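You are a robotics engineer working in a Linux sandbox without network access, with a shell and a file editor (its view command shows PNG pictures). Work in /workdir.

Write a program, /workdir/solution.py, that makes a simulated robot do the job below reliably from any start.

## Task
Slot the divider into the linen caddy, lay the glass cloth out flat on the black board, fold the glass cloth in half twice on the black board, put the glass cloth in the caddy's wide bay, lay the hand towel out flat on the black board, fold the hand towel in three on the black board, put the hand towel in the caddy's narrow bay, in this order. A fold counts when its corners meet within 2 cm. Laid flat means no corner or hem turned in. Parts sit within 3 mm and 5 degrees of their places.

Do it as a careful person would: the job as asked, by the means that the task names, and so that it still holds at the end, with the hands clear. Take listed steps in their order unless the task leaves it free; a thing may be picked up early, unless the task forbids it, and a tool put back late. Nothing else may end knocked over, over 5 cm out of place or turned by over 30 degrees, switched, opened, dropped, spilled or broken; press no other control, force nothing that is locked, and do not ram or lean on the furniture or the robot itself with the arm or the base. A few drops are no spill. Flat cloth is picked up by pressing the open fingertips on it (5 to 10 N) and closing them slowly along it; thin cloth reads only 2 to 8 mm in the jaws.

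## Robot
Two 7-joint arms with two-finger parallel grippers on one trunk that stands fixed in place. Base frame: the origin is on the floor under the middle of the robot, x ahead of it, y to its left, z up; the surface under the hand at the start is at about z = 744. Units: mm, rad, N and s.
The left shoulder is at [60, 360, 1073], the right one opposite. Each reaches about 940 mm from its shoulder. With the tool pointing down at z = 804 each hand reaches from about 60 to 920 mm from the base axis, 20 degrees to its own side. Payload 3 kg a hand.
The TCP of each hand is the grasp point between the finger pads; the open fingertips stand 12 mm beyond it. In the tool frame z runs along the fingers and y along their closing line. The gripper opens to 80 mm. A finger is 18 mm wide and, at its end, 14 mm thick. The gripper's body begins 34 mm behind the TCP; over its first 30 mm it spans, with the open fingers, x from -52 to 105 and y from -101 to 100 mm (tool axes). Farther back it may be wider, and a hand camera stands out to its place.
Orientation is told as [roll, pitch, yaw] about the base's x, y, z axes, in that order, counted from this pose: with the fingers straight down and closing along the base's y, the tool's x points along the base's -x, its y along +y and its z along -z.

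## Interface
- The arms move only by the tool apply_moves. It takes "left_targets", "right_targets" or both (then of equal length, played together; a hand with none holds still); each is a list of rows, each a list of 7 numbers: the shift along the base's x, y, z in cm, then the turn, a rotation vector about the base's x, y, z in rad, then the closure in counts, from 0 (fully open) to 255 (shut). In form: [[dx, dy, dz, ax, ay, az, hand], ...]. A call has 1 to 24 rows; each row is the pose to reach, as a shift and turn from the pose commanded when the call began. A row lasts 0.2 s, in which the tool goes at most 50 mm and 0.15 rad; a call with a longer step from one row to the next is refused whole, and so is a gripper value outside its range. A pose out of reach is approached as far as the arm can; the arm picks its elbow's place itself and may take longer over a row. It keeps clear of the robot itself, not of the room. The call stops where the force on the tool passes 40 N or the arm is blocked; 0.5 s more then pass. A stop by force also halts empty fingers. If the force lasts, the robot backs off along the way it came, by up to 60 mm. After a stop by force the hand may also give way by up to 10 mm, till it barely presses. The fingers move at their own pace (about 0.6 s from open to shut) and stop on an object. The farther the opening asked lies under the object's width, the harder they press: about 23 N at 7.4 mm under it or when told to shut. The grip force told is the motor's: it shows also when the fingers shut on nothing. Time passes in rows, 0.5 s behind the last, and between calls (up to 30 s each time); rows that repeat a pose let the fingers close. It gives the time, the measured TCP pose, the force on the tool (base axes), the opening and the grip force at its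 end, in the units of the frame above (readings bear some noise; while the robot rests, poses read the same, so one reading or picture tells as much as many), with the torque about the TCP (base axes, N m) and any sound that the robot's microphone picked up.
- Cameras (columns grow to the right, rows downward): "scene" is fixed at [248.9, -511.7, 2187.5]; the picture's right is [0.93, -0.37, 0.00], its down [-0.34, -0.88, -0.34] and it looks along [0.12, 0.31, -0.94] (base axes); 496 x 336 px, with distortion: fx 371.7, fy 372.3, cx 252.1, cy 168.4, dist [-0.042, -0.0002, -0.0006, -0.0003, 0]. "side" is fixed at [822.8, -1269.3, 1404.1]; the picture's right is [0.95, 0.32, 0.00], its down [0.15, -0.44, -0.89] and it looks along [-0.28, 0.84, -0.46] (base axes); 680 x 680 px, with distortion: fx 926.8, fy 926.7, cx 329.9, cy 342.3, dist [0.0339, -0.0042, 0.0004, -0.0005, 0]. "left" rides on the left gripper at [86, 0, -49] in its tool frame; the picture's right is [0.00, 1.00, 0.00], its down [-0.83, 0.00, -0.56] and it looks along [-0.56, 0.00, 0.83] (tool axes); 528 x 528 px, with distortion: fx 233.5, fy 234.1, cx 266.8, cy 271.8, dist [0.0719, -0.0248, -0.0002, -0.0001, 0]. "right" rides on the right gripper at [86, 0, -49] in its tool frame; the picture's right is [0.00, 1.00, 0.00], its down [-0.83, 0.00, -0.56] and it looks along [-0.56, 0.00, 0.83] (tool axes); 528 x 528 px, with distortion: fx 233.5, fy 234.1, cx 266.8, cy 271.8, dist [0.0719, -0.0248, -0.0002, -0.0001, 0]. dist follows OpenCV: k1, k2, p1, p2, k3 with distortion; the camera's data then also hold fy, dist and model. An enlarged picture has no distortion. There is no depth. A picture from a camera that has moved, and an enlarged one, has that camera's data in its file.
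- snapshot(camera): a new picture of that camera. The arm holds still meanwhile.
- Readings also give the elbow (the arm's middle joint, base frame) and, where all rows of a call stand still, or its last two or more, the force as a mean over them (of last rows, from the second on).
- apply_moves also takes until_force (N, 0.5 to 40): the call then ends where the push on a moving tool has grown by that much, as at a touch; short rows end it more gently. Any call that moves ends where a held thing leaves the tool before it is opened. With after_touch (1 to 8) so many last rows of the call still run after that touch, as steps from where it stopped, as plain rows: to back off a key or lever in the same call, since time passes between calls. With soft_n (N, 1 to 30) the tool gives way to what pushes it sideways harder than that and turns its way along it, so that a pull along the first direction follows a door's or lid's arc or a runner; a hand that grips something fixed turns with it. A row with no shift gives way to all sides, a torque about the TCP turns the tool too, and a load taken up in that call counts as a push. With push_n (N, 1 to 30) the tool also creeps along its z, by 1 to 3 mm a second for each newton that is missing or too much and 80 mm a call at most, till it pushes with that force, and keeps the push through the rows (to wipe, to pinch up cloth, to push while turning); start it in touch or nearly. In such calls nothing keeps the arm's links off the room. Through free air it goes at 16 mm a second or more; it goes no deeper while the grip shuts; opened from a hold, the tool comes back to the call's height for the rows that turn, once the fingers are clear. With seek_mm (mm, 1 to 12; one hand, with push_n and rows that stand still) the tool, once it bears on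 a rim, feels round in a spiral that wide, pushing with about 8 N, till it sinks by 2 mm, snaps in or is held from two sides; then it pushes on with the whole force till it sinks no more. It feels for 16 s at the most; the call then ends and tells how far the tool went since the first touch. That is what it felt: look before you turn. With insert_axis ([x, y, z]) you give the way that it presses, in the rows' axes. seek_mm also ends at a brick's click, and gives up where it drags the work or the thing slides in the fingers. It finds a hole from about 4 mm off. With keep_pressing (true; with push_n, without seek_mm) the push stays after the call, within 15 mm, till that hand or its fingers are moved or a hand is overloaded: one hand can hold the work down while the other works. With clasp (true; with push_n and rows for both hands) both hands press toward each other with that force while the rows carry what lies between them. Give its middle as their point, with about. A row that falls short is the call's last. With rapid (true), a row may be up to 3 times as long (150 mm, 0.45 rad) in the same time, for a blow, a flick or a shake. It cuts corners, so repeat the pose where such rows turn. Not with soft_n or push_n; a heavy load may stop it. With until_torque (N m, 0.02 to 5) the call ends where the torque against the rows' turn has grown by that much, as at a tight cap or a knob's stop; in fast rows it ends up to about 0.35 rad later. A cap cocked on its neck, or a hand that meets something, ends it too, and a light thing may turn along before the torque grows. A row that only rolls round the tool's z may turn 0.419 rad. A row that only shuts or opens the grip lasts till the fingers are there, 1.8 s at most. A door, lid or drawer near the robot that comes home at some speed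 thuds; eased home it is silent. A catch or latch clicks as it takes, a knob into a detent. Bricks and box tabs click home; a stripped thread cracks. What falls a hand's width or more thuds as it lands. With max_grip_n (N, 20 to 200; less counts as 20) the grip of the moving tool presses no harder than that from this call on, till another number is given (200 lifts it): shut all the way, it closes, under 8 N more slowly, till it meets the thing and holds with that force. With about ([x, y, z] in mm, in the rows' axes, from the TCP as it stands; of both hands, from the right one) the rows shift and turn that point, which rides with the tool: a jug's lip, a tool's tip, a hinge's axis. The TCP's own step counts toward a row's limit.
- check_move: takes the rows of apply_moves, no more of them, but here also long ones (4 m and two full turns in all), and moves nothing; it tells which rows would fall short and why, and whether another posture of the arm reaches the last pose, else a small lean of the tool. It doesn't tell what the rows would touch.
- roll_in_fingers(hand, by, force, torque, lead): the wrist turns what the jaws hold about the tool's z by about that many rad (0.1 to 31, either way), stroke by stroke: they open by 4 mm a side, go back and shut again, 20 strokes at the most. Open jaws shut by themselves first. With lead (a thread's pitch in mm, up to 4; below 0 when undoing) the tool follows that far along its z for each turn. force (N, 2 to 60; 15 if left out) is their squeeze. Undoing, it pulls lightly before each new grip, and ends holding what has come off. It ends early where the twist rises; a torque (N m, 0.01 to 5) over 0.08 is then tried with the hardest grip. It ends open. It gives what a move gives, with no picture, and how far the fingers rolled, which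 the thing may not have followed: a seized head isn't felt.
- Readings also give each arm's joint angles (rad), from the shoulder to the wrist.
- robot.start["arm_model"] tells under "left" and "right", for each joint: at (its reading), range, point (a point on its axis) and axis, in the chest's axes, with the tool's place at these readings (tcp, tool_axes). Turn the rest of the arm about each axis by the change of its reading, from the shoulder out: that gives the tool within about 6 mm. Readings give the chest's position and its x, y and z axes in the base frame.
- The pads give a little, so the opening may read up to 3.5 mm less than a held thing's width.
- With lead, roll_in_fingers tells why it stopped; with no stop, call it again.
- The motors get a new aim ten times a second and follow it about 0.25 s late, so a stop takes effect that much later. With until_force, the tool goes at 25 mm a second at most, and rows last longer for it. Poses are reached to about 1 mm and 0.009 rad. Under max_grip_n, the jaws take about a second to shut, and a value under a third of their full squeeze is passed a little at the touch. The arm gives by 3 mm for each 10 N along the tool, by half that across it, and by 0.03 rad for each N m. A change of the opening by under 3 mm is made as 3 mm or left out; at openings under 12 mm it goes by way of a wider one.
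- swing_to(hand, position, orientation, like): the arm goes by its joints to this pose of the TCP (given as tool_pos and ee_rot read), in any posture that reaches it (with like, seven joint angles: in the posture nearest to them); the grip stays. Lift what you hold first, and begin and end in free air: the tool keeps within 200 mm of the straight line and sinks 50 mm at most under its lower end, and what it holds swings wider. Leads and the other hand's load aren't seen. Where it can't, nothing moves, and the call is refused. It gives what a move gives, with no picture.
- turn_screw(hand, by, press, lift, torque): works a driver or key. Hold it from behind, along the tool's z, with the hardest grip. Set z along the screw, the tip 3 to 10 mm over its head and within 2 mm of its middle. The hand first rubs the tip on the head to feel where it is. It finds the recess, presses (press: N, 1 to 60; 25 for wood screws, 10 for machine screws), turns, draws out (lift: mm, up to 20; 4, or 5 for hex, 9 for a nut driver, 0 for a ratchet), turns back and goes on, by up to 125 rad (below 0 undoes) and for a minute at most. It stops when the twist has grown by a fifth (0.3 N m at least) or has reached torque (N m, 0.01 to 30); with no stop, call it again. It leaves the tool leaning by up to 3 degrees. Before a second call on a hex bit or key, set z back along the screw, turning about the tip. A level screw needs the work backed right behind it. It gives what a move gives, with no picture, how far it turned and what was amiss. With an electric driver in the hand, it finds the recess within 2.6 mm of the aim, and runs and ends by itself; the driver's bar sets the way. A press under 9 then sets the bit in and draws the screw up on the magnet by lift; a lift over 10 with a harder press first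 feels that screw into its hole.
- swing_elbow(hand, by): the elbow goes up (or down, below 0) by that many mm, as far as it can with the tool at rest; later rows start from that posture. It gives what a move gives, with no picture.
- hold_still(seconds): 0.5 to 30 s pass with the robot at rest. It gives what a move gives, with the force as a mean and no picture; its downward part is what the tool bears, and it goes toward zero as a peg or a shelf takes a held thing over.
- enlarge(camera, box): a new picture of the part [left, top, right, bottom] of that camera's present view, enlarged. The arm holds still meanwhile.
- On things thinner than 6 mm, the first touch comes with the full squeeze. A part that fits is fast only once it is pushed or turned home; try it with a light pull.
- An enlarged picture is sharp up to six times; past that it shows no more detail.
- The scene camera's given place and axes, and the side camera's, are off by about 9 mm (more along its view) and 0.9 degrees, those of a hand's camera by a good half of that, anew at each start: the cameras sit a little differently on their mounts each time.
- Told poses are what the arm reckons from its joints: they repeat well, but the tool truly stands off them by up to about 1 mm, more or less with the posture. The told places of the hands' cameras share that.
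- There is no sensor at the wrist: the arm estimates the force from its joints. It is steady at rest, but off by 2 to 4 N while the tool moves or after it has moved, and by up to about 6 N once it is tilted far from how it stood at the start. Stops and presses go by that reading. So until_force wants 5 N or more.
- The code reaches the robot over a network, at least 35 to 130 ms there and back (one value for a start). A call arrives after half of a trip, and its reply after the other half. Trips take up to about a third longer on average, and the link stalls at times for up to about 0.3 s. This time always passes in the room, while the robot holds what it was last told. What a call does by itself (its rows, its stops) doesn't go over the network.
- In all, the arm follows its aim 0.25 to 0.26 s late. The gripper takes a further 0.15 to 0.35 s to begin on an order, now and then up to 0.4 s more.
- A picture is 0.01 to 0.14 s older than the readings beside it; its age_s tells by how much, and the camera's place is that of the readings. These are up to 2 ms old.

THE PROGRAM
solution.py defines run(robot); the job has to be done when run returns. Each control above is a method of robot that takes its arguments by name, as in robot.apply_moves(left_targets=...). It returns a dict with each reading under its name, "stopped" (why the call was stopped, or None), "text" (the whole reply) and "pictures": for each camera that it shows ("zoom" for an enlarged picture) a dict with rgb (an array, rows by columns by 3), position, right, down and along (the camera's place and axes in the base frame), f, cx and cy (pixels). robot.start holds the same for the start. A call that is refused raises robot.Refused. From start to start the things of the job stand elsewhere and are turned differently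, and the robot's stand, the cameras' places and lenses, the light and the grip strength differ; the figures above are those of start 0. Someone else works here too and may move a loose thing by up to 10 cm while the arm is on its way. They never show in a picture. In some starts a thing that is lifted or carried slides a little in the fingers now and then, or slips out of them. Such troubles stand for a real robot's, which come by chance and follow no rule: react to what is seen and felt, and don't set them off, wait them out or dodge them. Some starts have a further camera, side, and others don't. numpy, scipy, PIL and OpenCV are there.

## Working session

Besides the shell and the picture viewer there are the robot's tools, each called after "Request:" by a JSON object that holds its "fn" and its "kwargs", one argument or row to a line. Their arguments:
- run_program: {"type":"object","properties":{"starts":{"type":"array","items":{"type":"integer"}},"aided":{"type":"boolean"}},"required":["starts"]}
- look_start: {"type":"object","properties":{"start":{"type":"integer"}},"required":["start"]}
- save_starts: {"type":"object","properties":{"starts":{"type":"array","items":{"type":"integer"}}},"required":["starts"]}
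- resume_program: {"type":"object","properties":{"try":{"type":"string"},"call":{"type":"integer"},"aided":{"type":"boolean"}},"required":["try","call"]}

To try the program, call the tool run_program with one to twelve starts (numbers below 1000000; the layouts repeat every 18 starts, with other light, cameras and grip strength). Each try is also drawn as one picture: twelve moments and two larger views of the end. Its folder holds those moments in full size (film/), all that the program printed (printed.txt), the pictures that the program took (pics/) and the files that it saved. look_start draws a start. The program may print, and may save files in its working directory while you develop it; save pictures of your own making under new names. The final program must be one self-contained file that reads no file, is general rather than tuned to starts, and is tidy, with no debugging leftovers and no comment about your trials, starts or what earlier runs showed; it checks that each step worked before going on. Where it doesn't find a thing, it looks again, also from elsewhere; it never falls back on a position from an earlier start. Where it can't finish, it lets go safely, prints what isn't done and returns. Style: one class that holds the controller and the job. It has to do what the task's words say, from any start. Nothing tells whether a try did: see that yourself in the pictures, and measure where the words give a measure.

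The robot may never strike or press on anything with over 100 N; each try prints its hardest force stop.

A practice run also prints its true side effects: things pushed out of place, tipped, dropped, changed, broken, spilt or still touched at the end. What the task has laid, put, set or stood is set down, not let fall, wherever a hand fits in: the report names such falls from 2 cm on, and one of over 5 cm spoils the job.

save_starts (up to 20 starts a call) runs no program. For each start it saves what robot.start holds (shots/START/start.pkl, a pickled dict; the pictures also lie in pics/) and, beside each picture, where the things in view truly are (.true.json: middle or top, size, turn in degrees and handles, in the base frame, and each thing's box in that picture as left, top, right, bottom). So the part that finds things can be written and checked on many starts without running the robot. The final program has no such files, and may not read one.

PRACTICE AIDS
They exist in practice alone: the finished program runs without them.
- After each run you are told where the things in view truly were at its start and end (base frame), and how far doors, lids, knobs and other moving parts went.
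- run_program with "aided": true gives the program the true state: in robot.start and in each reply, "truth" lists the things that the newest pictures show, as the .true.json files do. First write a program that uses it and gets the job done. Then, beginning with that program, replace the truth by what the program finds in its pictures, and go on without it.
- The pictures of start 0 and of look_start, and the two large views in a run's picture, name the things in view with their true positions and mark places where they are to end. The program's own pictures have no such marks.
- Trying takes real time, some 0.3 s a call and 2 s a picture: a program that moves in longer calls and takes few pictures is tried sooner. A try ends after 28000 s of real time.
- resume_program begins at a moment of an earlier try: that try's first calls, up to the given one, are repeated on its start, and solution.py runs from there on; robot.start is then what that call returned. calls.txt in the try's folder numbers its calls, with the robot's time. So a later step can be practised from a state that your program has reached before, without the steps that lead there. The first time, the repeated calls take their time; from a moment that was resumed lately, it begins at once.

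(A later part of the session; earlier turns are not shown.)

```bash
cd /workdir && cat src/b2_cloth.py src/c_motion.py
```

```text
def prism_mask(view, frame, low, high):
    """The pixels that a box with this footprint covers."""
    rim = np.vstack([points for _, _, points, _ in frame_sides(frame, 15.0, 0.0)])
    pixels = np.vstack([view.pixels(rim, z) for z in (low, high)])
    hull = cv2.convexHull(np.clip(pixels, -20000, 20000).round().astype(np.int32))
    return cv2.fillConvexPoly(np.zeros(view.size[::-1], np.uint8), hull, 1) > 0


def cloth_likeness(rgb, cloth):
    """For each pixel, above 0 where it has the cloth's colours; the table's green is taken to read 100."""
    red, green, blue = np.moveaxis(rgb, -1, 0)
    if cloth is HAND_TOWEL:
        return (blue - np.maximum(red, green)) / (blue + 12) - 0.2
    scarlet = (red - green - 2 * np.abs(green - blue)) / (red + 12)
    pale = np.minimum((red + green) / 200 - 0.92, 3 * (0.24 - np.ptp(rgb, axis=-1) / (rgb.max(axis=-1) + 1)))
    pale = np.minimum(pale, 3 * (0.12 - greenness(rgb)))
    return np.maximum(np.maximum(scarlet - 0.25, pale), np.minimum(red / 100 - 0.9, scarlet))


def trace_edge(view, start, end, z, slack):
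    """Follow the plainest edge that leads from within slack of one place to within slack of another.

    Returns its points, 3 mm apart, and for each whether an edge shows there.
    """
    along = unit(end - start)
    runs, offsets = np.arange(0, np.linalg.norm(end - start)), np.arange(-45.0, 46.0)
    grid = start + runs[:, None, None] * along + offsets[:, None] * normal_of(along)
    slope = np.abs(ndimage.gaussian_filter(np.log(view.colours(grid, z)[..., 2] + 8), (2.0, 1.0), order=(0, 1)))[::3]
    cost = -np.minimum(slope / 0.03, 1) - 0.3 * np.minimum(slope / 0.2, 1)
    cost[[0, -1]] += 1000 * (np.abs(offsets) > slack)
    total, steps = cost[0], []
    for row in cost[1:]:
        options = np.stack([np.r_[np.inf, total[:-1]] + 0.12, total, np.r_[total[1:], np.inf] + 0.12])
        steps.append(options.argmin(axis=0) - 1)
        total = options.min(axis=0) + row
    path = [int(np.argmin(total))]
    for step in steps[::-1]:
        path.append(path[-1] + step[path[-1]])
    cells = np.arange(len(path)), path[::-1]
    return grid[::3][cells], slope[cells] > 0.018


class Outline:
    """The outline of a lying cloth, anticlockwise in steps of 1 mm."""

    def __init__(self, view, points, whole):
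        area = cv2.contourArea(points.astype(np.float32), oriented=True)
        loop = np.vstack([points, points[:1]])[::1 if area > 0 else -1]
        run = np.concatenate([[0], np.cumsum(np.linalg.norm(np.diff(loop, axis=0), axis=1))])
        self.points = np.stack([np.interp(np.arange(0, run[-1]), run, loop[:, k]) for k in (0, 1)], -1)
        self.view, self.area, self.whole = view, abs(area), whole
        moments = cv2.moments(self.points.astype(np.float32))
        self.middle = np.array([moments["m10"], moments["m01"]]) / moments["m00"]

    @staticmethod
    def find(view, cloth, table, caddy):
        """The cloth's outline on the table, outside the caddy; None if the view doesn't show it."""
        likeness = cloth_likeness(cv2.GaussianBlur(view.rgb, (0, 0), 0.7), cloth)
        allowed = prism_mask(view, table._replace(size=table.size - 10), TABLE_Z, TABLE_Z)
        allowed &= ~prism_mask(view, caddy._replace(size=caddy.size + 6), TABLE_Z, RIM_Z)
        height, width = allowed.shape
        last_row = min(view.centre[1] + view.last_row * view.focal[1], height)
        allowed[int(last_row):] = False
        likeness = cv2.resize(np.where(allowed, likeness, -0.3).astype(np.float32), None, fx=2, fy=2)
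        mask = largest(opened(ndimage.binary_fill_holes(closed(opened(likeness > 0, 1), 3)), 2))
        if mask.sum() < 300:
            return None
        contour = max(cv2.findContours(mask.astype(np.uint8), cv2.RETR_EXTERNAL, cv2.CHAIN_APPROX_NONE)[0], key=len)
        pixels = ndimage.gaussian_filter1d(contour[:, 0] / 2 - 0.25, 1.5, axis=0, mode="wrap")
        whole = bool(np.all((pixels > 2) & (pixels < (width - 3, last_row - 3))))
        outline = Outline(view, view.on_level(pixels, BOARD_Z + cloth.layer), whole)
        return outline if outline.area > 5000 else None

    def edge(self, index, way, length):
        """The line that fits the outline on one side of a point: a point, its direction, the worst misfit."""
        part = self.points[(index + way * np.arange(length // 5, length)) % len(self.points)]
        middle = part.mean(axis=0)
        along = np.linalg.svd(part - middle, full_matrices=False)[2][0]
        along = along * np.sign(along @ (part[-1] - part[0]))
        return middle, along, float(np.abs((part - middle) @ normal_of(along)).max())

    def wedge(self, index, length):
        """The wedge of two lines at a point: its apex, directions, angle and how far the outline falls short of it."""
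        (first, one, rough_one), (second, two, rough_two) = self.edge(index, -1, length), self.edge(index, 1, length)
        angle = float(np.arccos(np.clip(one @ two, -1, 1)))
        if not 0.7 < angle < 2.3:
            return self.points[index], (one, two), angle, np.inf
        apex = first + one * np.linalg.solve(np.array([one, -two]).T, second - first)[0]
        return apex, (one, two), angle, max(np.linalg.norm(self.points - apex, axis=1).min(), 1.5 * rough_one, 1.5 * rough_two)

    def tips(self):
        """The outline's points; an open corner is sharp and square, between straight hems."""
        def bend(span):
            back, ahead = self.points - np.roll(self.points, span, 0), np.roll(self.points, -span, 0) - self.points
            return wrap(np.arctan2(*ahead.T[::-1]) - np.arctan2(*back.T[::-1]))

        sharp = bend(6) + bend(14) + bend(30)
        tips = []
        for index in np.flatnonzero((sharp == ndimage.maximum_filter1d(sharp, 51, mode="wrap")) & (sharp > 1.8)):
            apex, edges, angle, blunt = self.wedge(index, 28)
            wide = [unit(self.points[(index + way * 50) % len(self.points)] - self.points[index]) for way in (-1, 1)]
            spread = float(np.arccos(np.clip(wide[0] @ wide[1], -1, 1)))
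            square = float(np.exp(-((angle - np.pi / 2) / 0.3) ** 2 - ((spread - np.pi / 2) / 0.3) ** 2
                                  - (max(blunt - 1.8, 0) / 1.5) ** 2))
            tips.append(Tip(apex, edges, spread, square) if square > 0.4 else Tip(self.points[index], wide, spread, square))
        return tips

    def span(self, xy, way, reach=60):
        """From where to where the cloth extends along a line through a point in it, over a finger's width."""
        offsets = self.points - xy
        along = (offsets @ way)[(np.abs(offsets @ normal_of(way)) < 10) & (np.abs(offsets @ way) < reach)]
        if (along < 0).sum() < 16 or (along > 0).sum() < 16:
            return -reach, reach
        return along.min(), along.max()

    def corners(self, yaw):
        """The four corners of a roughly oblong cloth, in the order of a Frame's, and how blunt the worst is."""
        frame = Frame.around(self.points, yaw)
        corners, worst = [], 0.0
        for way in Frame(np.zeros(2), frame.yaw, np.ones(2)).corners():
            index = int(np.argmax(self.points @ way))
            apex = self.wedge(index, 55)[0]
            blunt = np.linalg.norm(self.points - apex, axis=1).min()
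            corners.append(apex if blunt < 25 else self.points[index])
            worst = max(worst, blunt)
        return np.array(corners), float(worst)

    def strays(self, corners):
        """How far the outline strays from the straight lines between corners."""
        ring = corners.astype(np.float32)
        return max(abs(cv2.pointPolygonTest(ring, (float(x), float(y)), True)) for x, y in self.points[::4])


def side_lengths(corners):
    return np.linalg.norm(np.roll(corners, -1, axis=0) - corners, axis=1)

class LinenJob:
    """The controller and the job."""

    def __init__(self, robot):
        self.robot = robot
        self.state = robot.start
        chest = np.array(robot.start["chest position"])
        self.shoulder = {h: chest + robot.start["arm_model"][h]["point"][0] for h in HANDS}
        self.opening = {h: 80.0 for h in HANDS}
        self.sunk = {h: 0.0 for h in HANDS}
        self.mount = {h: np.zeros(6) for h in HANDS}
        self.tint = {}
        self.table = self.board = self.caddy = self.slot = self.heap = None

    # ------------------------------------------------------------------ arm geometry

    def tcp(self, hand):
        return np.array(self.state[hand + "_tool_pos"], float)

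    def axes(self, hand):
        return Rotation.from_euler("xyz", self.state[hand + "_ee_rot"]).as_matrix() @ TOOL_DOWN

    def width(self, hand):
        return float(self.state[hand + "_width"])

    def force(self, hand):
        return np.array(self.state[hand + "_force"], float)

    def bearing(self, hand, at):
        return angle_of(np.asarray(at)[:2] - self.shoulder[hand][:2])

    def pose(self, hand):
        """The present pose, with the yaw counted within the wrist's range."""
        at, axes = self.tcp(hand), self.axes(hand)
        cross = np.cross(-UP, axes[:, 2])
        lean = unit(cross) * np.arctan2(np.linalg.norm(cross), -axes[2, 2])
        yaw = angle_of((turn(-lean) @ axes @ TOOL_DOWN)[:, 0])
        middle = self.bearing(hand, at) + SIDE[hand] * np.mean(YAW_RANGE)
        return Pose(at, middle + wrap(yaw - middle), self.opening[hand], lean)

    def yaws(self, hand, at, yaw, period=np.pi):
        """Those of the equivalent yaws that the wrist can take at a place."""
        bearing = self.bearing(hand, at)
        options = bearing + wrap(yaw - bearing, period) + period * np.arange(-2, 3)
        return [y for y in options if YAW_RANGE[0] <= SIDE[hand] * (y - bearing) <= YAW_RANGE[1]]

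    def needed_lean(self, hand, at):
        """The least outward lean of the fingers with which a place is reached; None if there is none."""
        offset = np.asarray(at) - self.shoulder[hand]
        tilt = np.linspace(-0.7, 1.3, 401)
        out = np.hypot(*offset[:2]) - HAND_LENGTH * np.sin(tilt) - WRIST_OFFSET * np.cos(tilt)
        up = offset[2] + HAND_LENGTH * np.cos(tilt) - WRIST_OFFSET * np.sin(tilt)
        span = np.hypot(out, up)
        fits = tilt[(span <= WRIST_FAR) & (span >= WRIST_NEAR) & (out >= WRIST_OUT)]
        return float(fits[np.argmin(np.abs(fits))]) if len(fits) else None

    def lean_for(self, hand, at):
        tilt = self.needed_lean(hand, at)
        if tilt is None:
            raise Trouble("a place is out of the %s hand's reach" % hand)
        return lean_toward(heading(self.bearing(hand, at)) * tilt)

    def wrist(self, hand, at, along):
        """Where the wrist is, from the shoulder, with the TCP at a place and the fingers along a direction."""
        offset = at - HAND_LENGTH * along - self.shoulder[hand]
        return offset - WRIST_OFFSET * unit(offset - (offset @ along) * along)

    def reaches(self, hand, pose):
        wrist = self.wrist(hand, pose.at, tool_axes(pose.yaw, pose.lean)[:, 2])
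        twist = SIDE[hand] * (pose.yaw - self.bearing(hand, pose.at))
        return (WRIST_NEAR <= np.linalg.norm(wrist) <= WRIST_FAR and np.hypot(*wrist[:2]) >= WRIST_OUT
                and YAW_RANGE[0] <= twist <= YAW_RANGE[1])

    def clears(self, pose):
        """Whether gripper and camera keep off the table and the caddy in a pose."""
        under = pose.at + UNDERSIDE @ tool_axes(pose.yaw, pose.lean).T
        return bool(np.all(under[:, 2] > np.where(self.caddy.outside(under) < 6, RIM_Z + 1.5, BOARD_Z + 9)))

    def fitted(self, hand, point, yaw, lean, axis):
        """The pose with the fingertips at a point that leans about an axis no further than it must; or None."""
        for tilt in np.outer(np.arange(33) * 0.04, (1, -1)).ravel()[1:]:
            leaning = lean + tilt * axis
            pose = Pose(point - FINGERTIP * tool_axes(yaw, leaning)[:, 2], yaw, None, leaning)
            if self.reaches(hand, pose) and self.clears(pose):
                return pose
        return None

    def stance(self, points, yaws, dips=None):
        """Poses that bring the fingertips of one hand or both to points; None if there are none.

        Hands that come close lean apart. With dips, a hand leans by these along its closing line and by no more.
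        """
        for splay in np.arange(5) * 0.08:
            poses = {}
            for hand, point in points.items():
                lean = lean_toward(splay * unit(points.get(OTHER[hand], point) - point))
                axis = lean_toward(heading(yaws[hand] if dips else self.bearing(hand, point)))
                poses[hand] = self.fitted(hand, point, yaws[hand], (lean @ axis) * axis + dips[hand] if dips else lean, axis)
                if poses[hand] is None:
                    return None
            if len(poses) == 1 or self.arm_gap(poses) > ARM_GAP:
                return poses
        return None

    def arm_spheres(self, hand, pose):
        """Spheres (x, y, z, radius) that cover forearm, wrist, gripper and camera in a pose."""
        lean = self.lean_for(hand, pose.at) if pose.lean is None else pose.lean
        axes, shoulder = tool_axes(pose.yaw, lean), self.shoulder[hand]
        wrist = self.wrist(hand, pose.at, axes[:, 2])
        span, ahead = np.linalg.norm(wrist), unit(wrist)
        foot = (UPPER_ARM ** 2 - FOREARM ** 2 + span ** 2) / (2 * span)
        elbow = foot * ahead + np.sqrt(max(UPPER_ARM ** 2 - foot ** 2, 0)) * unit(UP - ahead[2] * ahead)
        plate = at_height(unit(normal_of(ahead)), 0.0)
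        links = [[*(shoulder + wrist + t * (elbow - wrist) + aside * plate), radius]
                 for t, aside, radius in ((0, 0, 58), (0, 80, 50), (0.17, 75, 48), (0.35, 55, 48), (0.45, 0, 60),
                                          (0.63, 0, 65), (0.8, 0, 80), (1, 0, 100))]
        return np.vstack([links, np.c_[pose.at + HAND_SPHERES[:, :3] @ axes.T, HAND_SPHERES[:, 3]]])

    def arm_gap(self, poses):
        """The clearance between the two arms in these poses."""
        a, b = (self.arm_spheres(hand, poses[hand]) for hand in HANDS)
        return float((np.linalg.norm(a[:, None, :3] - b[None, :, :3], axis=2) - a[:, None, 3] - b[None, :, 3]).min())

    # ------------------------------------------------------------------ moving

    def apply(self, rows, **options):
        """Play rows of (TCP, tool axes, opening) for one hand or both."""
        for hand, poses in rows.items():
            axes = self.axes(hand)
            origin = self.tcp(hand) + self.sunk[hand] * axes[:, 2]
            options[hand + "_targets"] = [
                [*((at - origin) / 10).tolist(), *turn_between(axes, aim).tolist(), int(round(255 * (1 - gap / 80)))]
                for at, aim, gap in poses]
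        self.state = self.robot.apply_moves(**options)
        for hand, poses in rows.items():
            self.opening[hand] = poses[-1][2]
            self.sunk[hand] = 0.0 if self.state["stopped"] else GIVE * options.get("push_n", 0.0)
        return self.state["stopped"]

    def leg(self, hand, start, end, count):
        """Rows that lead from one pose to the next."""
        rest = start.lean - self.lean_for(hand, start.at) if end.lean is None else None
        rows = []
        for t in np.arange(count + 1) / count:
            at = start.at + t * (end.at - start.at)
            if end.lean is None:
                lean = self.lean_for(hand, at) + (1 - t) * rest
            else:
                lean = start.lean + t * (end.lean - start.lean)
            rows.append((at, tool_axes(start.yaw + t * (end.yaw - start.yaw), lean), end.opening))
        return rows, end._replace(lean=lean)

    def move(self, stages, pace=44.0, **options):
        """Lead hands through stages of {hand: pose}, at so many mm a row. Returns why it stopped, if it did."""
        rapid = pace > 46
        turn_pace = 0.36 if rapid else 0.135
        now = {hand: self.pose(hand) for hand in stages[0]}
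        rows = {hand: [] for hand in now}
        for stage in stages:
            goals = {hand: Pose(now[hand].at if goal.at is None else np.asarray(goal.at, float),
                                now[hand].yaw if goal.yaw is None else goal.yaw,
                                now[hand].opening if goal.opening is None else goal.opening, goal.lean)
                     for hand, goal in stage.items()}
            count = max(1, *(int(np.ceil(np.linalg.norm(goals[h].at - now[h].at) / pace)) for h in now))
            while True:
                legs = {hand: self.leg(hand, now[hand], goals[hand], count) for hand in now}
                widest = max(np.linalg.norm(turn_between(a[1], b[1]))
                             for part, _ in legs.values() for a, b in zip(part, part[1:]))
                if widest <= turn_pace:
                    break
                count = max(count + 1, int(count * widest / turn_pace))
            for hand, (part, now[hand]) in legs.items():
                rows[hand] += part[1:]
        if rapid:
            options["rapid"] = True
        for first in range(0, len(rows[next(iter(now))]), 24):
            part = {hand: rows[hand][first:first + 24] for hand in now}
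            stopped = self.apply(part, **options)
            if stopped:
                return stopped
            if any(np.linalg.norm(self.tcp(hand) - part[hand][-1][0]) > 12 for hand in now):
                return "fell short"
        return None

    def go(self, stages, pace=44.0):
        """A move that has to arrive."""
        stopped = self.move(stages, pace)
        if stopped:
            raise Trouble("a move ended early: %s" % stopped)

    def grip(self, hands, openings, **options):
        """Work the fingers where the hands stand."""
        return self.apply({hand: [(self.tcp(hand) + self.sunk[hand] * self.axes(hand)[:, 2], self.axes(hand), gap)
                                  for gap in openings] for hand in hands}, **options)

    def rest_pose(self, hand):
        at = at_height(self.shoulder[hand][:2] + 400 * heading(0.75 * SIDE[hand]), 1080)
        return Pose(at, 0.0, 80.0, np.zeros(3))

    def camera_pose(self, hand, eye, yaw, tilt):
        """The pose that puts a hand's camera at a place, the fingers tilted back under it by an angle."""
        lean = lean_toward(-heading(yaw) * tilt)
        return Pose(eye - tool_axes(yaw, lean) @ CAMERA_MOUNT, yaw, 80.0, lean)

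    def route_gap(self, stages):
        """The least clearance between the arms on the way through pairs of poses."""
        return min(self.arm_gap({h: Pose(*(p + t * (q - p) for p, q in zip(a[h], b[h]))) for h in HANDS})
                   for a, b in zip(stages, stages[1:]) for t in np.linspace(0, 1, 10))

    def travel(self, goals):
        """Take empty hands to poses by way of free air; a hand without one is parked. Returns why it stopped, if it did."""
        def shifted(poses, apart):
            across = at_height(unit((poses["left"].at - poses["right"].at)[:2]), 0.0)
            moved = {}
            for hand, pose in poses.items():
                pose = pose._replace(at=at_height(pose.at, max(pose.at[2], TRAVEL_Z)))
                aside = pose._replace(at=pose.at + SIDE[hand] * apart * across)
                moved[hand] = aside if self.reaches(hand, aside) else pose
            return moved

        def parked(hand, pose):
            rest = self.rest_pose(hand)
            return rest._replace(yaw=self.bearing(hand, rest.at) + pose.yaw - self.bearing(hand, pose.at))

        goals = {hand: goals.get(hand) or self.rest_pose(hand) for hand in HANDS}
        now = {hand: self.pose(hand) for hand in HANDS}
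        first, last, out, back = shifted(now, 0), shifted(goals, 0), shifted(now, 90), shifted(goals, 90)
        detours = [[], [back], [out], [out, back]] + [[{**first, h: back[h]}, back] for h in HANDS]
        detours.append([out] + [{h: parked(h, poses[h]) for h in HANDS} for poses in (now, goals)] + [back])
        wanted = min(50, self.arm_gap(first) - 3, self.arm_gap(last) - 3)
        detour = next((d for d in detours if self.route_gap([first, *d, last]) > wanted), detours[-1])
        stages = [first] * int(min(p.at[2] for p in now.values()) < TRAVEL_Z - 30) + detour + [last]
        stages += [goals] * int(min(p.at[2] for p in goals.values()) < TRAVEL_Z)
        return self.move(stages, 100.0)

    def untwist(self):
        """Bring back up an elbow that has swung aside, as the clearance between the arms counts on that."""
        for hand in HANDS:
            pose, angles = self.pose(hand), self.state[hand + "_joint angles"]
            ahead = unit(self.wrist(hand, pose.at, self.axes(hand)[:, 2])[:2])
            elbow = self.state[hand + "_elbow"] - self.shoulder[hand]
            if abs(elbow[:2] @ normal_of(ahead)) > 110 or abs(angles[2]) > 1.0:
                base = -SIDE[hand] * angle_of(ahead)
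                like = [base, np.arctan2(elbow[:2] @ ahead, elbow[2]) - 0.255, 0.0, angles[3], 0.0, angles[5],
                        base + SIDE[hand] * pose.yaw]
                self.log("untwist", hand, elbow[:2] @ normal_of(ahead), angles)
                try:
                    self.state = self.robot.swing_to(hand=hand, position=pose.at.tolist(), like=[float(a) for a in like],
                                                     orientation=list(self.state[hand + "_ee_rot"]))
                except self.robot.Refused:
                    continue
                self.log("untwisted", self.state[hand + "_joint angles"])
```

```bash
cd /workdir && cat src/d_look.py src/d_z_divider.py src/dev.py
```

```text
    # ------------------------------------------------------------------ looking

    def picture(self, camera):
        """A new view, its colours scaled so that the board is neutral and the table's green reads 100."""
        view = View(self.robot.snapshot(camera=camera)["pictures"][camera], self.mount.get(camera), self.tint.get(camera, 1.0))
        if self.tint:
            rgb = view.rgb
            top = is_green(cv2.blur(rgb, (5, 5))) & prism_mask(view, self.table, TABLE_Z, TABLE_Z)
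            if top.sum() > 200:
                view.gain = view.gain * 100 / np.percentile(rgb[top][:, 1], 60)
        return view

    def enlarged(self, camera, view, points, z, margin):
        """A closer view of the part of a view that holds these points."""
        pixels = np.vstack([view.pixels(points + margin * heading(a), z) for a in np.arange(8) * np.pi / 4])
        box = np.concatenate([np.clip(pixels.min(axis=0), 0, view.size), np.clip(pixels.max(axis=0), 0, view.size)])
        reply = self.robot.enlarge(camera=camera, box=[int(v) for v in box])
        return View(reply["pictures"]["zoom"], self.mount.get(camera), view.gain)

    def view_pose(self, hand, target, height, twists=(0.0, 0.5, -0.5)):
        """A pose from which a hand's camera looks down on a place, and how far it has to stand off."""
        bearing = self.bearing(hand, target)
        for back in (0, -40, 40, -80, 80, -120, 120, -160, 160, 200, 240, 280, 320, 360, 400, 450, 500, 600):
            for tilt in (0.35, 0.2, 0.05):
                for yaw in bearing - SIDE[hand] * np.array(twists):
                    eye = target - heading(yaw) * height * np.tan(0.37 - tilt) - heading(bearing) * back
                    aside = back * np.cos(yaw - bearing) / height
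                    pose = self.camera_pose(hand, at_height(eye, BOARD_Z + height), yaw, tilt - 0.8 * np.arctan(aside))
                    if self.reaches(hand, pose):
                        return pose, float(np.linalg.norm(eye - target))
        raise Trouble("no view of a place from the %s hand" % hand)

    def look(self, hand, target, height, twists=(0.0, 0.5, -0.5)):
        self.travel({hand: self.view_pose(hand, target, height, twists)[0]})
        return self.picture(hand)

    def overview(self):
        self.travel({})
        return self.picture("scene")

    def find_workplace(self):
        """Find table, board and caddy, and true up the hand cameras on the board's edges."""
        scene = self.overview()
        self.table, rough, self.caddy = survey(scene)
        for hand, place in (("right", (550, -350)), ("right", (550, -650)), ("left", (550, 100))):
            if rough is None or self.caddy is None:
                table, board, caddy = survey(self.look(hand, np.array(place), 560))
                self.table, rough, self.caddy = self.table or table, rough or board, self.caddy or caddy
        if rough is None or self.caddy is None:
            raise Trouble("the board or the caddy isn't seen")
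        shots = [(hand, self.robot.start["pictures"][hand]) for hand in HANDS]
        for hand, offset, height, twist in (("left", (0, 0), 430, 0.0), ("left", (-170, 170), 230, 1.2),
                                            ("left", (60, 190), 260, -1.0), ("right", (0, 0), 430, 0.0),
                                            ("right", (-170, 130), 220, 1.4), ("right", (170, -170), 220, 2.4),
                                            ("right", (170, -170), 220, -1.2)):
            shots.append((hand, self.look(hand, rough.world(offset), height, (twist,)).picture))
        self.tint = {hand: tint_of([View(p, self.mount[hand]) for h, p in shots if h == hand], rough) for hand in HANDS}
        self.tint["scene"] = tint_of([scene], rough)
        self.board, self.mount, misfit = calibrate(shots, rough, self.mount, self.tint)
        self.log("calibrated", self.board, misfit, self.tint)
        if misfit > 1:
            raise Trouble("the board's edges aren't seen clearly")
        shift = self.board.corners()[2] - rough.corners()[2]
        self.table = self.table._replace(middle=self.table.middle + shift, yaw=self.board.yaw)
        self.caddy = self.squared(self.caddy._replace(middle=self.caddy.middle + shift))

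    @staticmethod
    def squared(caddy):
        """A rough footprint of the caddy with its true size, the first side along the slot."""
        return caddy.facing(caddy.yaw + np.pi / 2 * np.argmin(caddy.size))._replace(size=CADDY_SIZE)

    def level(self, xy, margin=0.0):
        """The height of what lies under the highest of some points."""
        return BOARD_Z if np.min(self.board.outside(xy)) < margin else TABLE_Z

    def hand_for(self, xy):
        return min(HANDS, key=lambda hand: np.linalg.norm(xy - self.shoulder[hand][:2]))

    def above(self, hand, frame, z, yaw=None):
        """The pose over a thing's middle with the jaws across its first side, as near to a yaw as can be."""
        yaw = self.bearing(hand, frame.middle) - 0.5 * SIDE[hand] if yaw is None else yaw
        at = at_height(frame.middle, z)
        return Pose(at, min(self.yaws(hand, at, frame.yaw), key=lambda y: abs(y - yaw)), 80.0, self.lean_for(hand, at))

    def look_along(self, hand, frame):
        """A view from over a thing's first axis that shows both its ends."""
        pose = self.above(hand, frame, RIM_Z + 270)
        at = pose.at - at_height(50 * heading(pose.yaw), 0.0)
        self.travel({hand: pose._replace(at=at, lean=self.lean_for(hand, at))})
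        return self.picture(hand)

    def find_caddy(self):
        """Measure the caddy from straight above; returns the view."""
        for attempt in range(5):
            view = self.look_along(self.hand_for(self.caddy.middle), self.caddy)
            caddy, support = fit_box(view, self.caddy, (110.0, 40.0, 10.0, 4.0), CADDY_LOOKS)
            self.log("caddy", caddy, support.tolist())
            moved = np.linalg.norm(caddy.middle - self.caddy.middle)
            if support.max(axis=1).min() >= 10:
                self.caddy = caddy
                if moved < 25 and (support.min() >= 6 or attempt > 1):
                    return view
            else:
                self.caddy = self.squared(survey(self.overview())[2] or self.caddy)
        raise Trouble("the caddy isn't seen clearly")

    def find_cloth(self, cloth, near=None, height=470.0):
        """The cloth's outline, seen from above by a hand; it is sought near a place first, then everywhere."""
        places = [near, None] + [self.table.world((x, y)) for y in (450, 0, -450) for x in (-120, 120)]
        for place in places[near is None:]:
            if place is None:
                rough = Outline.find(self.overview(), cloth, self.table, self.caddy)
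                if rough is None:
                    continue
                place = rough.middle
            for rise in (0.0, 50.0, 90.0):
                hand = min(HANDS, key=lambda h: self.view_pose(h, place, height + rise)[1]
                           + 0.05 * np.linalg.norm(place - self.shoulder[h][:2]))
                view = self.look(hand, place, height + rise)
                outline = Outline.find(view, cloth, self.table, self.caddy)
                other = Outline.find(view, HAND_TOWEL, self.table, self.caddy) if cloth is GLASS_CLOTH else None
                if other and (other.whole or self.heap is None):
                    self.heap = Frame.around(other.points)
                if outline is None:
                    break
                place = Frame.around(outline.points).middle
                if outline.whole:
                    close = self.enlarged(hand, view, outline.points, BOARD_Z, 25.0)
                    self.untwist()
                    return Outline.find(close, cloth, self.table, self.caddy) or outline
        raise Trouble("the %s isn't seen" % cloth.name)

    # ------------------------------------------------------------------ the divider

    def find_divider(self, hand, view):
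        """The divider's outline from straight above, and that view; it is sought in a view first, then all over."""
        for place in [None] + [self.table.world((x, y)) for y in (-400, 0, 400) for x in (120, -120)]:
            if place is not None:
                view = self.look(self.hand_for(place), place, 450.0)
            divider = divider_seen(view, self.table, self.caddy, RIM_Z - 20)
            for _ in range(4):
                if divider is None or self.needed_lean(hand, at_height(divider.middle, RIM_Z)) is None:
                    break
                aim, view = divider.middle, self.look_along(hand, divider)
                divider = divider_seen(view, self.table, self.caddy, RIM_Z)
                self.log("divider", divider)
                if divider and divider.size[0] > 220 and np.all(np.abs(divider.local(aim)) < (35, 20)):
                    return divider, view
        raise Trouble("the divider isn't seen within reach")

    def still_stands(self, hand, divider, looks):
        """Come down close over the divider; False if it has been moved meanwhile."""
        self.go([{hand: self.above(hand, divider, RIM_Z + 42, self.pose(hand).yaw)}], 70.0)
        seen, support = fit_box(self.picture(hand), divider, (10.0, 4.0), looks)
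        self.log("close look", divider.local(seen.middle), support.tolist())
        return support[1].max() >= 4 and abs(divider.local(seen.middle)[1]) < 3

    def holds_divider(self, hand, width=DIVIDER_SIZE[1]):
        return self.opening[hand] == 0 and -4.5 < self.width(hand) - width < 3

    def in_caddy(self, divider):
        return self.caddy.outside(divider.world([(x, 0) for x in np.linspace(-130, 130, 9)])).min() < 0

    def lift_clear(self, hand):
        self.move([{hand: Pose(at_height(self.tcp(hand), RIM_Z + DIVIDER_HEIGHT + 10))}], 30.0)

    def take_divider(self, hand, divider, heights):
        """Close the jaws across the divider at ever lower heights till they hold it, and lift it."""
        for z in heights:
            grasp = self.above(hand, divider, z, self.pose(hand).yaw)._replace(opening=divider.size[1] + 28)
            if self.move([{hand: grasp}], 15.0):
                break
            self.grip([hand], [divider.size[1] + 8, 0.0])
            self.log("gripped", self.width(hand), self.state[hand + "_finger_force"], self.force(hand))
            if self.holds_divider(hand, divider.size[1]):
                break
            self.grip([hand], [grasp.opening])
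        self.lift_clear(hand)
        return self.holds_divider(hand, divider.size[1])

    def pick_up_fallen(self, hand, divider):
        """Take up a divider that is on its side or askew in the caddy; returns the hand that has it then."""
        flat = divider.size[1] > 2.5 * DIVIDER_SIZE[1]
        width, height = (DIVIDER_HEIGHT, DIVIDER_SIZE[1]) if flat else (DIVIDER_SIZE[1], DIVIDER_HEIGHT)
        passes = flat and not self.in_caddy(divider)
        yaw = self.above(hand, divider, RIM_Z).yaw
        spot = Frame(divider.middle - passes * 0.4 * HANDS_APART * heading(yaw), yaw, np.array([DIVIDER_SIZE[0], width]))
        floors = np.linspace(RIM_Z, CADDY_FLOOR_Z + 4 * flat, 3) if self.in_caddy(divider) else [self.level(spot.middle)]
        self.go([{hand: self.above(hand, spot, RIM_Z + 90, yaw)}], 70.0)
        taken = self.take_divider(hand, spot, [floor + max(height - DIVIDER_BITE, FINGERTIP + 1) for floor in floors])
        return self.pass_divider(hand) if taken and passes else hand

    def pass_divider(self, giver):
        """Pass a divider that is held flat to the other hand, at right angles; returns the hand that has it."""
        def pose(hand, back, opening=None, tilt=np.pi / 4):
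            yaw = -SIDE[hand] * np.pi / 2
            lean = lean_toward(heading(0.0) * (tilt if hand == giver else -tilt))
            at = self.shoulder[hand] * (1, 0, 1) + (400, SIDE[hand] * HANDS_APART / 2, -120)
            return Pose(at - back * tool_axes(yaw, lean)[:, 2], yaw, opening, lean)

        taker, edge = OTHER[giver], DIVIDER_HEIGHT / 2 - DIVIDER_BITE
        self.move([{giver: Pose(at_height(self.tcp(giver), TRAVEL_Z))}, {giver: pose(giver, 0, tilt=0.0)}, {giver: pose(giver, 0)}])
        if self.holds_divider(giver, DIVIDER_HEIGHT):
            self.move([{taker: pose(taker, 130, 80.0)}, {taker: pose(taker, edge)}], 30.0)
            self.grip([taker], [20.0, 0.0])
        if not self.holds_divider(taker):
            self.move([{taker: pose(taker, 130, 80.0)}, {taker: self.rest_pose(taker)}])
            return giver
        self.grip([giver], [80.0])
        self.move([{giver: pose(giver, 130)}, {giver: self.rest_pose(giver)}])
        return taker

    def put_divider_down(self, hand):
        """Set a held divider down on the board, which also levels it."""
        spot = Frame(self.board.world((-90, 45 * SIDE[hand])), self.board.yaw + np.pi / 2, DIVIDER_SIZE)
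        over = self.above(hand, spot, RIM_Z + DIVIDER_HEIGHT + 45)._replace(opening=0.0)
        self.move([{hand: Pose(at_height(self.tcp(hand), over.at[2]))}, {hand: over}], 30.0)
        if self.holds(hand):
            drop = DIVIDER_HEIGHT - DIVIDER_BITE - 12 if self.holds_divider(hand) else FINGERTIP
            self.move([{hand: Pose(at_height(self.tcp(hand), BOARD_Z + drop))}], 5.0, until_force=8.0)
        self.grip([hand], [self.width(hand) + 8, min(self.width(hand) + 38, 80.0)])

    def caddy_unmoved(self, hand):
        """Whether the caddy's edges, in both directions, are still seen where they were."""
        view = self.picture(hand)
        view.last_row = PALM_ROW
        fitting = np.zeros(2)
        for pixels, z, axis, sign in box_edges(view, self.caddy, 14.0, CADDY_LOOKS):
            fitting[axis] += len(pixels)
        self.log("hover look", fitting)
        return fitting.min() >= 2

    def lower_divider(self, hand):
        """Dip one end into its slot, slide it against the wall, level the divider and lower it; True once down."""
        slot = Frame(self.caddy.world((0, self.slot)), self.caddy.yaw, DIVIDER_SIZE)
        yaw = self.above(hand, slot, RIM_Z + 60).yaw
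        ahead = heading(yaw)
        wall = slot.middle - (CADDY_SIZE[0] / 2 - CADDY_WALL) * ahead
        heel = np.array([DIVIDER_SIZE[0] / 2, 0.0, DIVIDER_HEIGHT - DIVIDER_BITE - 12])

        def stages(*steps):
            return [{hand: Pose(at_height(wall + play * ahead, z) - tool_axes(yaw, lean_toward(tilt * ahead)) @ heel,
                                yaw, None, lean_toward(tilt * ahead))} for play, z, tilt in steps]

        if (self.move(stages((5, RIM_Z + 32, 0.0), (5, RIM_Z + 20, 0.07))) or not self.caddy_unmoved(hand)
                or self.move(stages((5, RIM_Z, 0.07)), 4.0, until_force=8.0)
                or self.move(stages((-5, RIM_Z, 0.07), (-5, RIM_Z, 0.06), (-4.2, RIM_Z, 0.05), (-4, RIM_Z, 0.035),
                                    (-4, RIM_Z, 0.02), (-4, RIM_Z, 0.0)), 2.5, until_force=12.0)):
            return False
        self.move(stages((-4, RIM_Z - 15, 0.0), (1.5, CADDY_FLOOR_Z + 16, 0.0)), 5.0, until_force=15.0)
        self.grip([hand], [0.0] * 5, push_n=8.0)
        self.log("lowered", self.tcp(hand), self.force(hand))
        return self.tcp(hand)[2] < CADDY_FLOOR_Z + DIVIDER_HEIGHT

    def is_seated(self, hand, divider):
        """Whether the divider is seen in line with its slot, and its top is felt as low as it can go."""
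        ends = self.caddy.local(divider.world([(x * DIVIDER_SIZE[0] / 2, 0) for x in (-1, 1)]))
        if divider.size[1] > 2 * DIVIDER_SIZE[1] or np.abs(ends[:, 1] - self.slot).max() > 7:
            return False
        top = CADDY_FLOOR_Z + DIVIDER_HEIGHT + FINGERTIP
        over = self.above(hand, divider, top + 60)._replace(opening=0.0)
        self.go([{hand: over}], 70.0)
        self.move([{hand: Pose(at_height(over.at, top + 3))}], 5.0, until_force=7.0)
        self.grip([hand], [0.0] * 6, push_n=9.0)
        seated = abs(self.tcp(hand)[2] - top) < 3
        self.log("pressed", self.tcp(hand)[2] - top, self.force(hand), ends[:, 1])
        self.move([{hand: over}])
        return seated

    def fit_divider(self):
        for attempt in range(14):
            view = self.find_caddy()
            self.slot = self.slot or SLOT_OFFSET * slot_side(view, self.caddy)
            hand = self.hand_for(self.caddy.middle)
            divider, view = self.find_divider(hand, view)
            if self.is_seated(hand, divider):
                return
            if self.in_caddy(divider) or divider.size[1] > 2.5 * DIVIDER_SIZE[1]:
                hand = self.pick_up_fallen(hand, divider)
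            else:
                top = DIVIDER_HEIGHT + self.level(divider.middle)
                looks = DIVIDER_LOOKS._replace(top=top)
                divider, support = fit_box(view, divider._replace(size=DIVIDER_SIZE), (25.0, 20.0, 6.0), looks)
                self.log("stands", divider, support.tolist())
                if (support[0].max() >= 2 and support[1].max() >= 8 and self.still_stands(hand, divider, looks)
                        and self.take_divider(hand, divider, [top - DIVIDER_BITE]) and self.lower_divider(hand)):
                    self.grip([hand], [40.0])
            if self.holds(hand):
                self.put_divider_down(hand)
        raise Trouble("the divider would not go into its slot")

import time, pickle, traceback, json
SX=[565.0,598.6,427.3,406.1,672.8,473.4,507.5,462.2,483.9,519.6,600.4,652.7,624.2,567.9,403.9,617.8,408.6,547.0]
np.set_printoptions(precision=1,suppress=True,linewidth=200)
class Spy:
    def __init__(s,robot):
        s.r=robot;s.start=robot.start;s.Refused=robot.Refused;s.truth={};s.n=0;s.t0=time.time();s.t=robot.start.get('time_s',0);s.f=open('log.txt','w');s.g=open('texts.txt','w');s.last=robot.start;s.note(robot.start)
    def note(s,o):
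        for x in o.get('truth') or []: s.truth[x['name']]=x
        if 'time_s' in o: s.t=o['time_s'];s.last=o
    def log(s,*a): print('[%d %.0f|%.0f]'%(s.n,s.t,time.time()-s.t0),*a,file=s.f,flush=True)
    def __getattr__(s,name):
        def call(**kw):
            o=getattr(s.r,name)(**kw);s.n+=1;s.note(o)
            print('#',s.n,name,{k:(v if 'targets' not in k else (len(v),np.round(v[-1],2).tolist())) for k,v in kw.items()},'\n',o['text'],file=s.g,flush=True)
            for n in('glass cloth','hand towel'):
                if n in s.truth: print('T',n,s.truth[n]['own_corners'],file=s.g,flush=True)
            if o.get('stopped'): s.log('STOPPED',o['stopped'])
            for c,p in (o.get('pictures') or {}).items():
                q=dict(p);q['rgb']=cv2.imencode('.png',p['rgb'][:,:,::-1])[1]
                pickle.dump(dict(pic=q,cam=kw.get('camera'),truth=s.truth,state={k:v for k,v in s.last.items() if k not in('pictures','truth','text','arm_model')},extra=s.extra()),open('p%04d.pkl'%s.n,'wb'))
            return o
        return call
class Dev(LinenJob):
    def __init__(s,robot):
        spy=Spy(robot);spy.extra=lambda:{k:(tuple(v) if isinstance(v,tuple) else v) for k,v in vars(s).items() if k in('mount','board','caddy','table','slot','tint','heap')}
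        if 'arm_model' not in robot.start:
            spy.start=dict(robot.hold_still(seconds=.5));spy.note(spy.start);spy.start['arm_model']={h:{'point':[[60,360*SIDE[h],0]]} for h in HANDS}
        super().__init__(spy);s.log=spy.log;s.T=spy.truth
        s.k=int(np.argmin(np.abs(np.array(SX)-spy.start['left_tool_pos'][0])))
    tries=7;cur='glass cloth';sidepics=()
    def dbg(s,tag,**kw):
        t=s.T.get(s.cur)
        s.log('DBG',tag,{k:(round(v,2) if isinstance(v,float) else v) for k,v in kw.items() if k not in('outline','tips','nips','cloth','corners')},*( (np.array(t['own_corners']).astype(int).tolist(),t['lies_open']) if t else ()))
        pickle.dump(dict(tag=tag,n=s.robot.n,truth=t,**kw),open('d%04d_%s.pkl'%(s.robot.n,tag.replace(' ','_')),'wb'))
        if tag in s.sidepics:
            hs=[h for h in HANDS if s.opening[h]==0] or HANDS;c=np.mean([s.tcp(h) for h in hs],0)
            s.zoom(c-[0,0,(c[2]-BOARD_Z)/4],max(130,.6*(c[2]-BOARD_Z),np.linalg.norm(s.tcp(hs[0])-c)+50))
    def restore(s):
        for k,v in CTX.items():
            if isinstance(v,tuple): v=Frame(np.array(v[0]),v[1],np.array(v[2]))
            elif isinstance(v,dict): v={a:np.array(b) for a,b in v.items()}
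            setattr(s,k,v)
        s.tint=s.tint or {c:np.ones(3) for c in('left','right','scene')};s.slot=s.slot or 23.
        for h in HANDS:
            s.opening[h]=0. if s.width(h)<16 else s.width(h)
    def zoom(s,at,r=110,cam='side'):
        try:
            if not hasattr(s,'sv'): s.sv=View(s.robot.snapshot(camera=cam)['pictures'][cam])
            s.enlarged(cam,s.sv,np.array([at[:2],at[:2]]),np.array([at[2]-r*.6,at[2]+r*.3]),r)
        except Exception: pass
    def jaws(s,hs=HANDS,r=95):
        for h in hs: s.robot.enlarge(camera=h,box=[264-r,375-r,264+r,375+r])
    def own(s,n): return np.array(s.T[n]['own_corners'])
def run(robot):
    j=Exp(robot)
    try: j.main()
    except Exception: j.log('EXC',traceback.format_exc())
    j.log('END')
```

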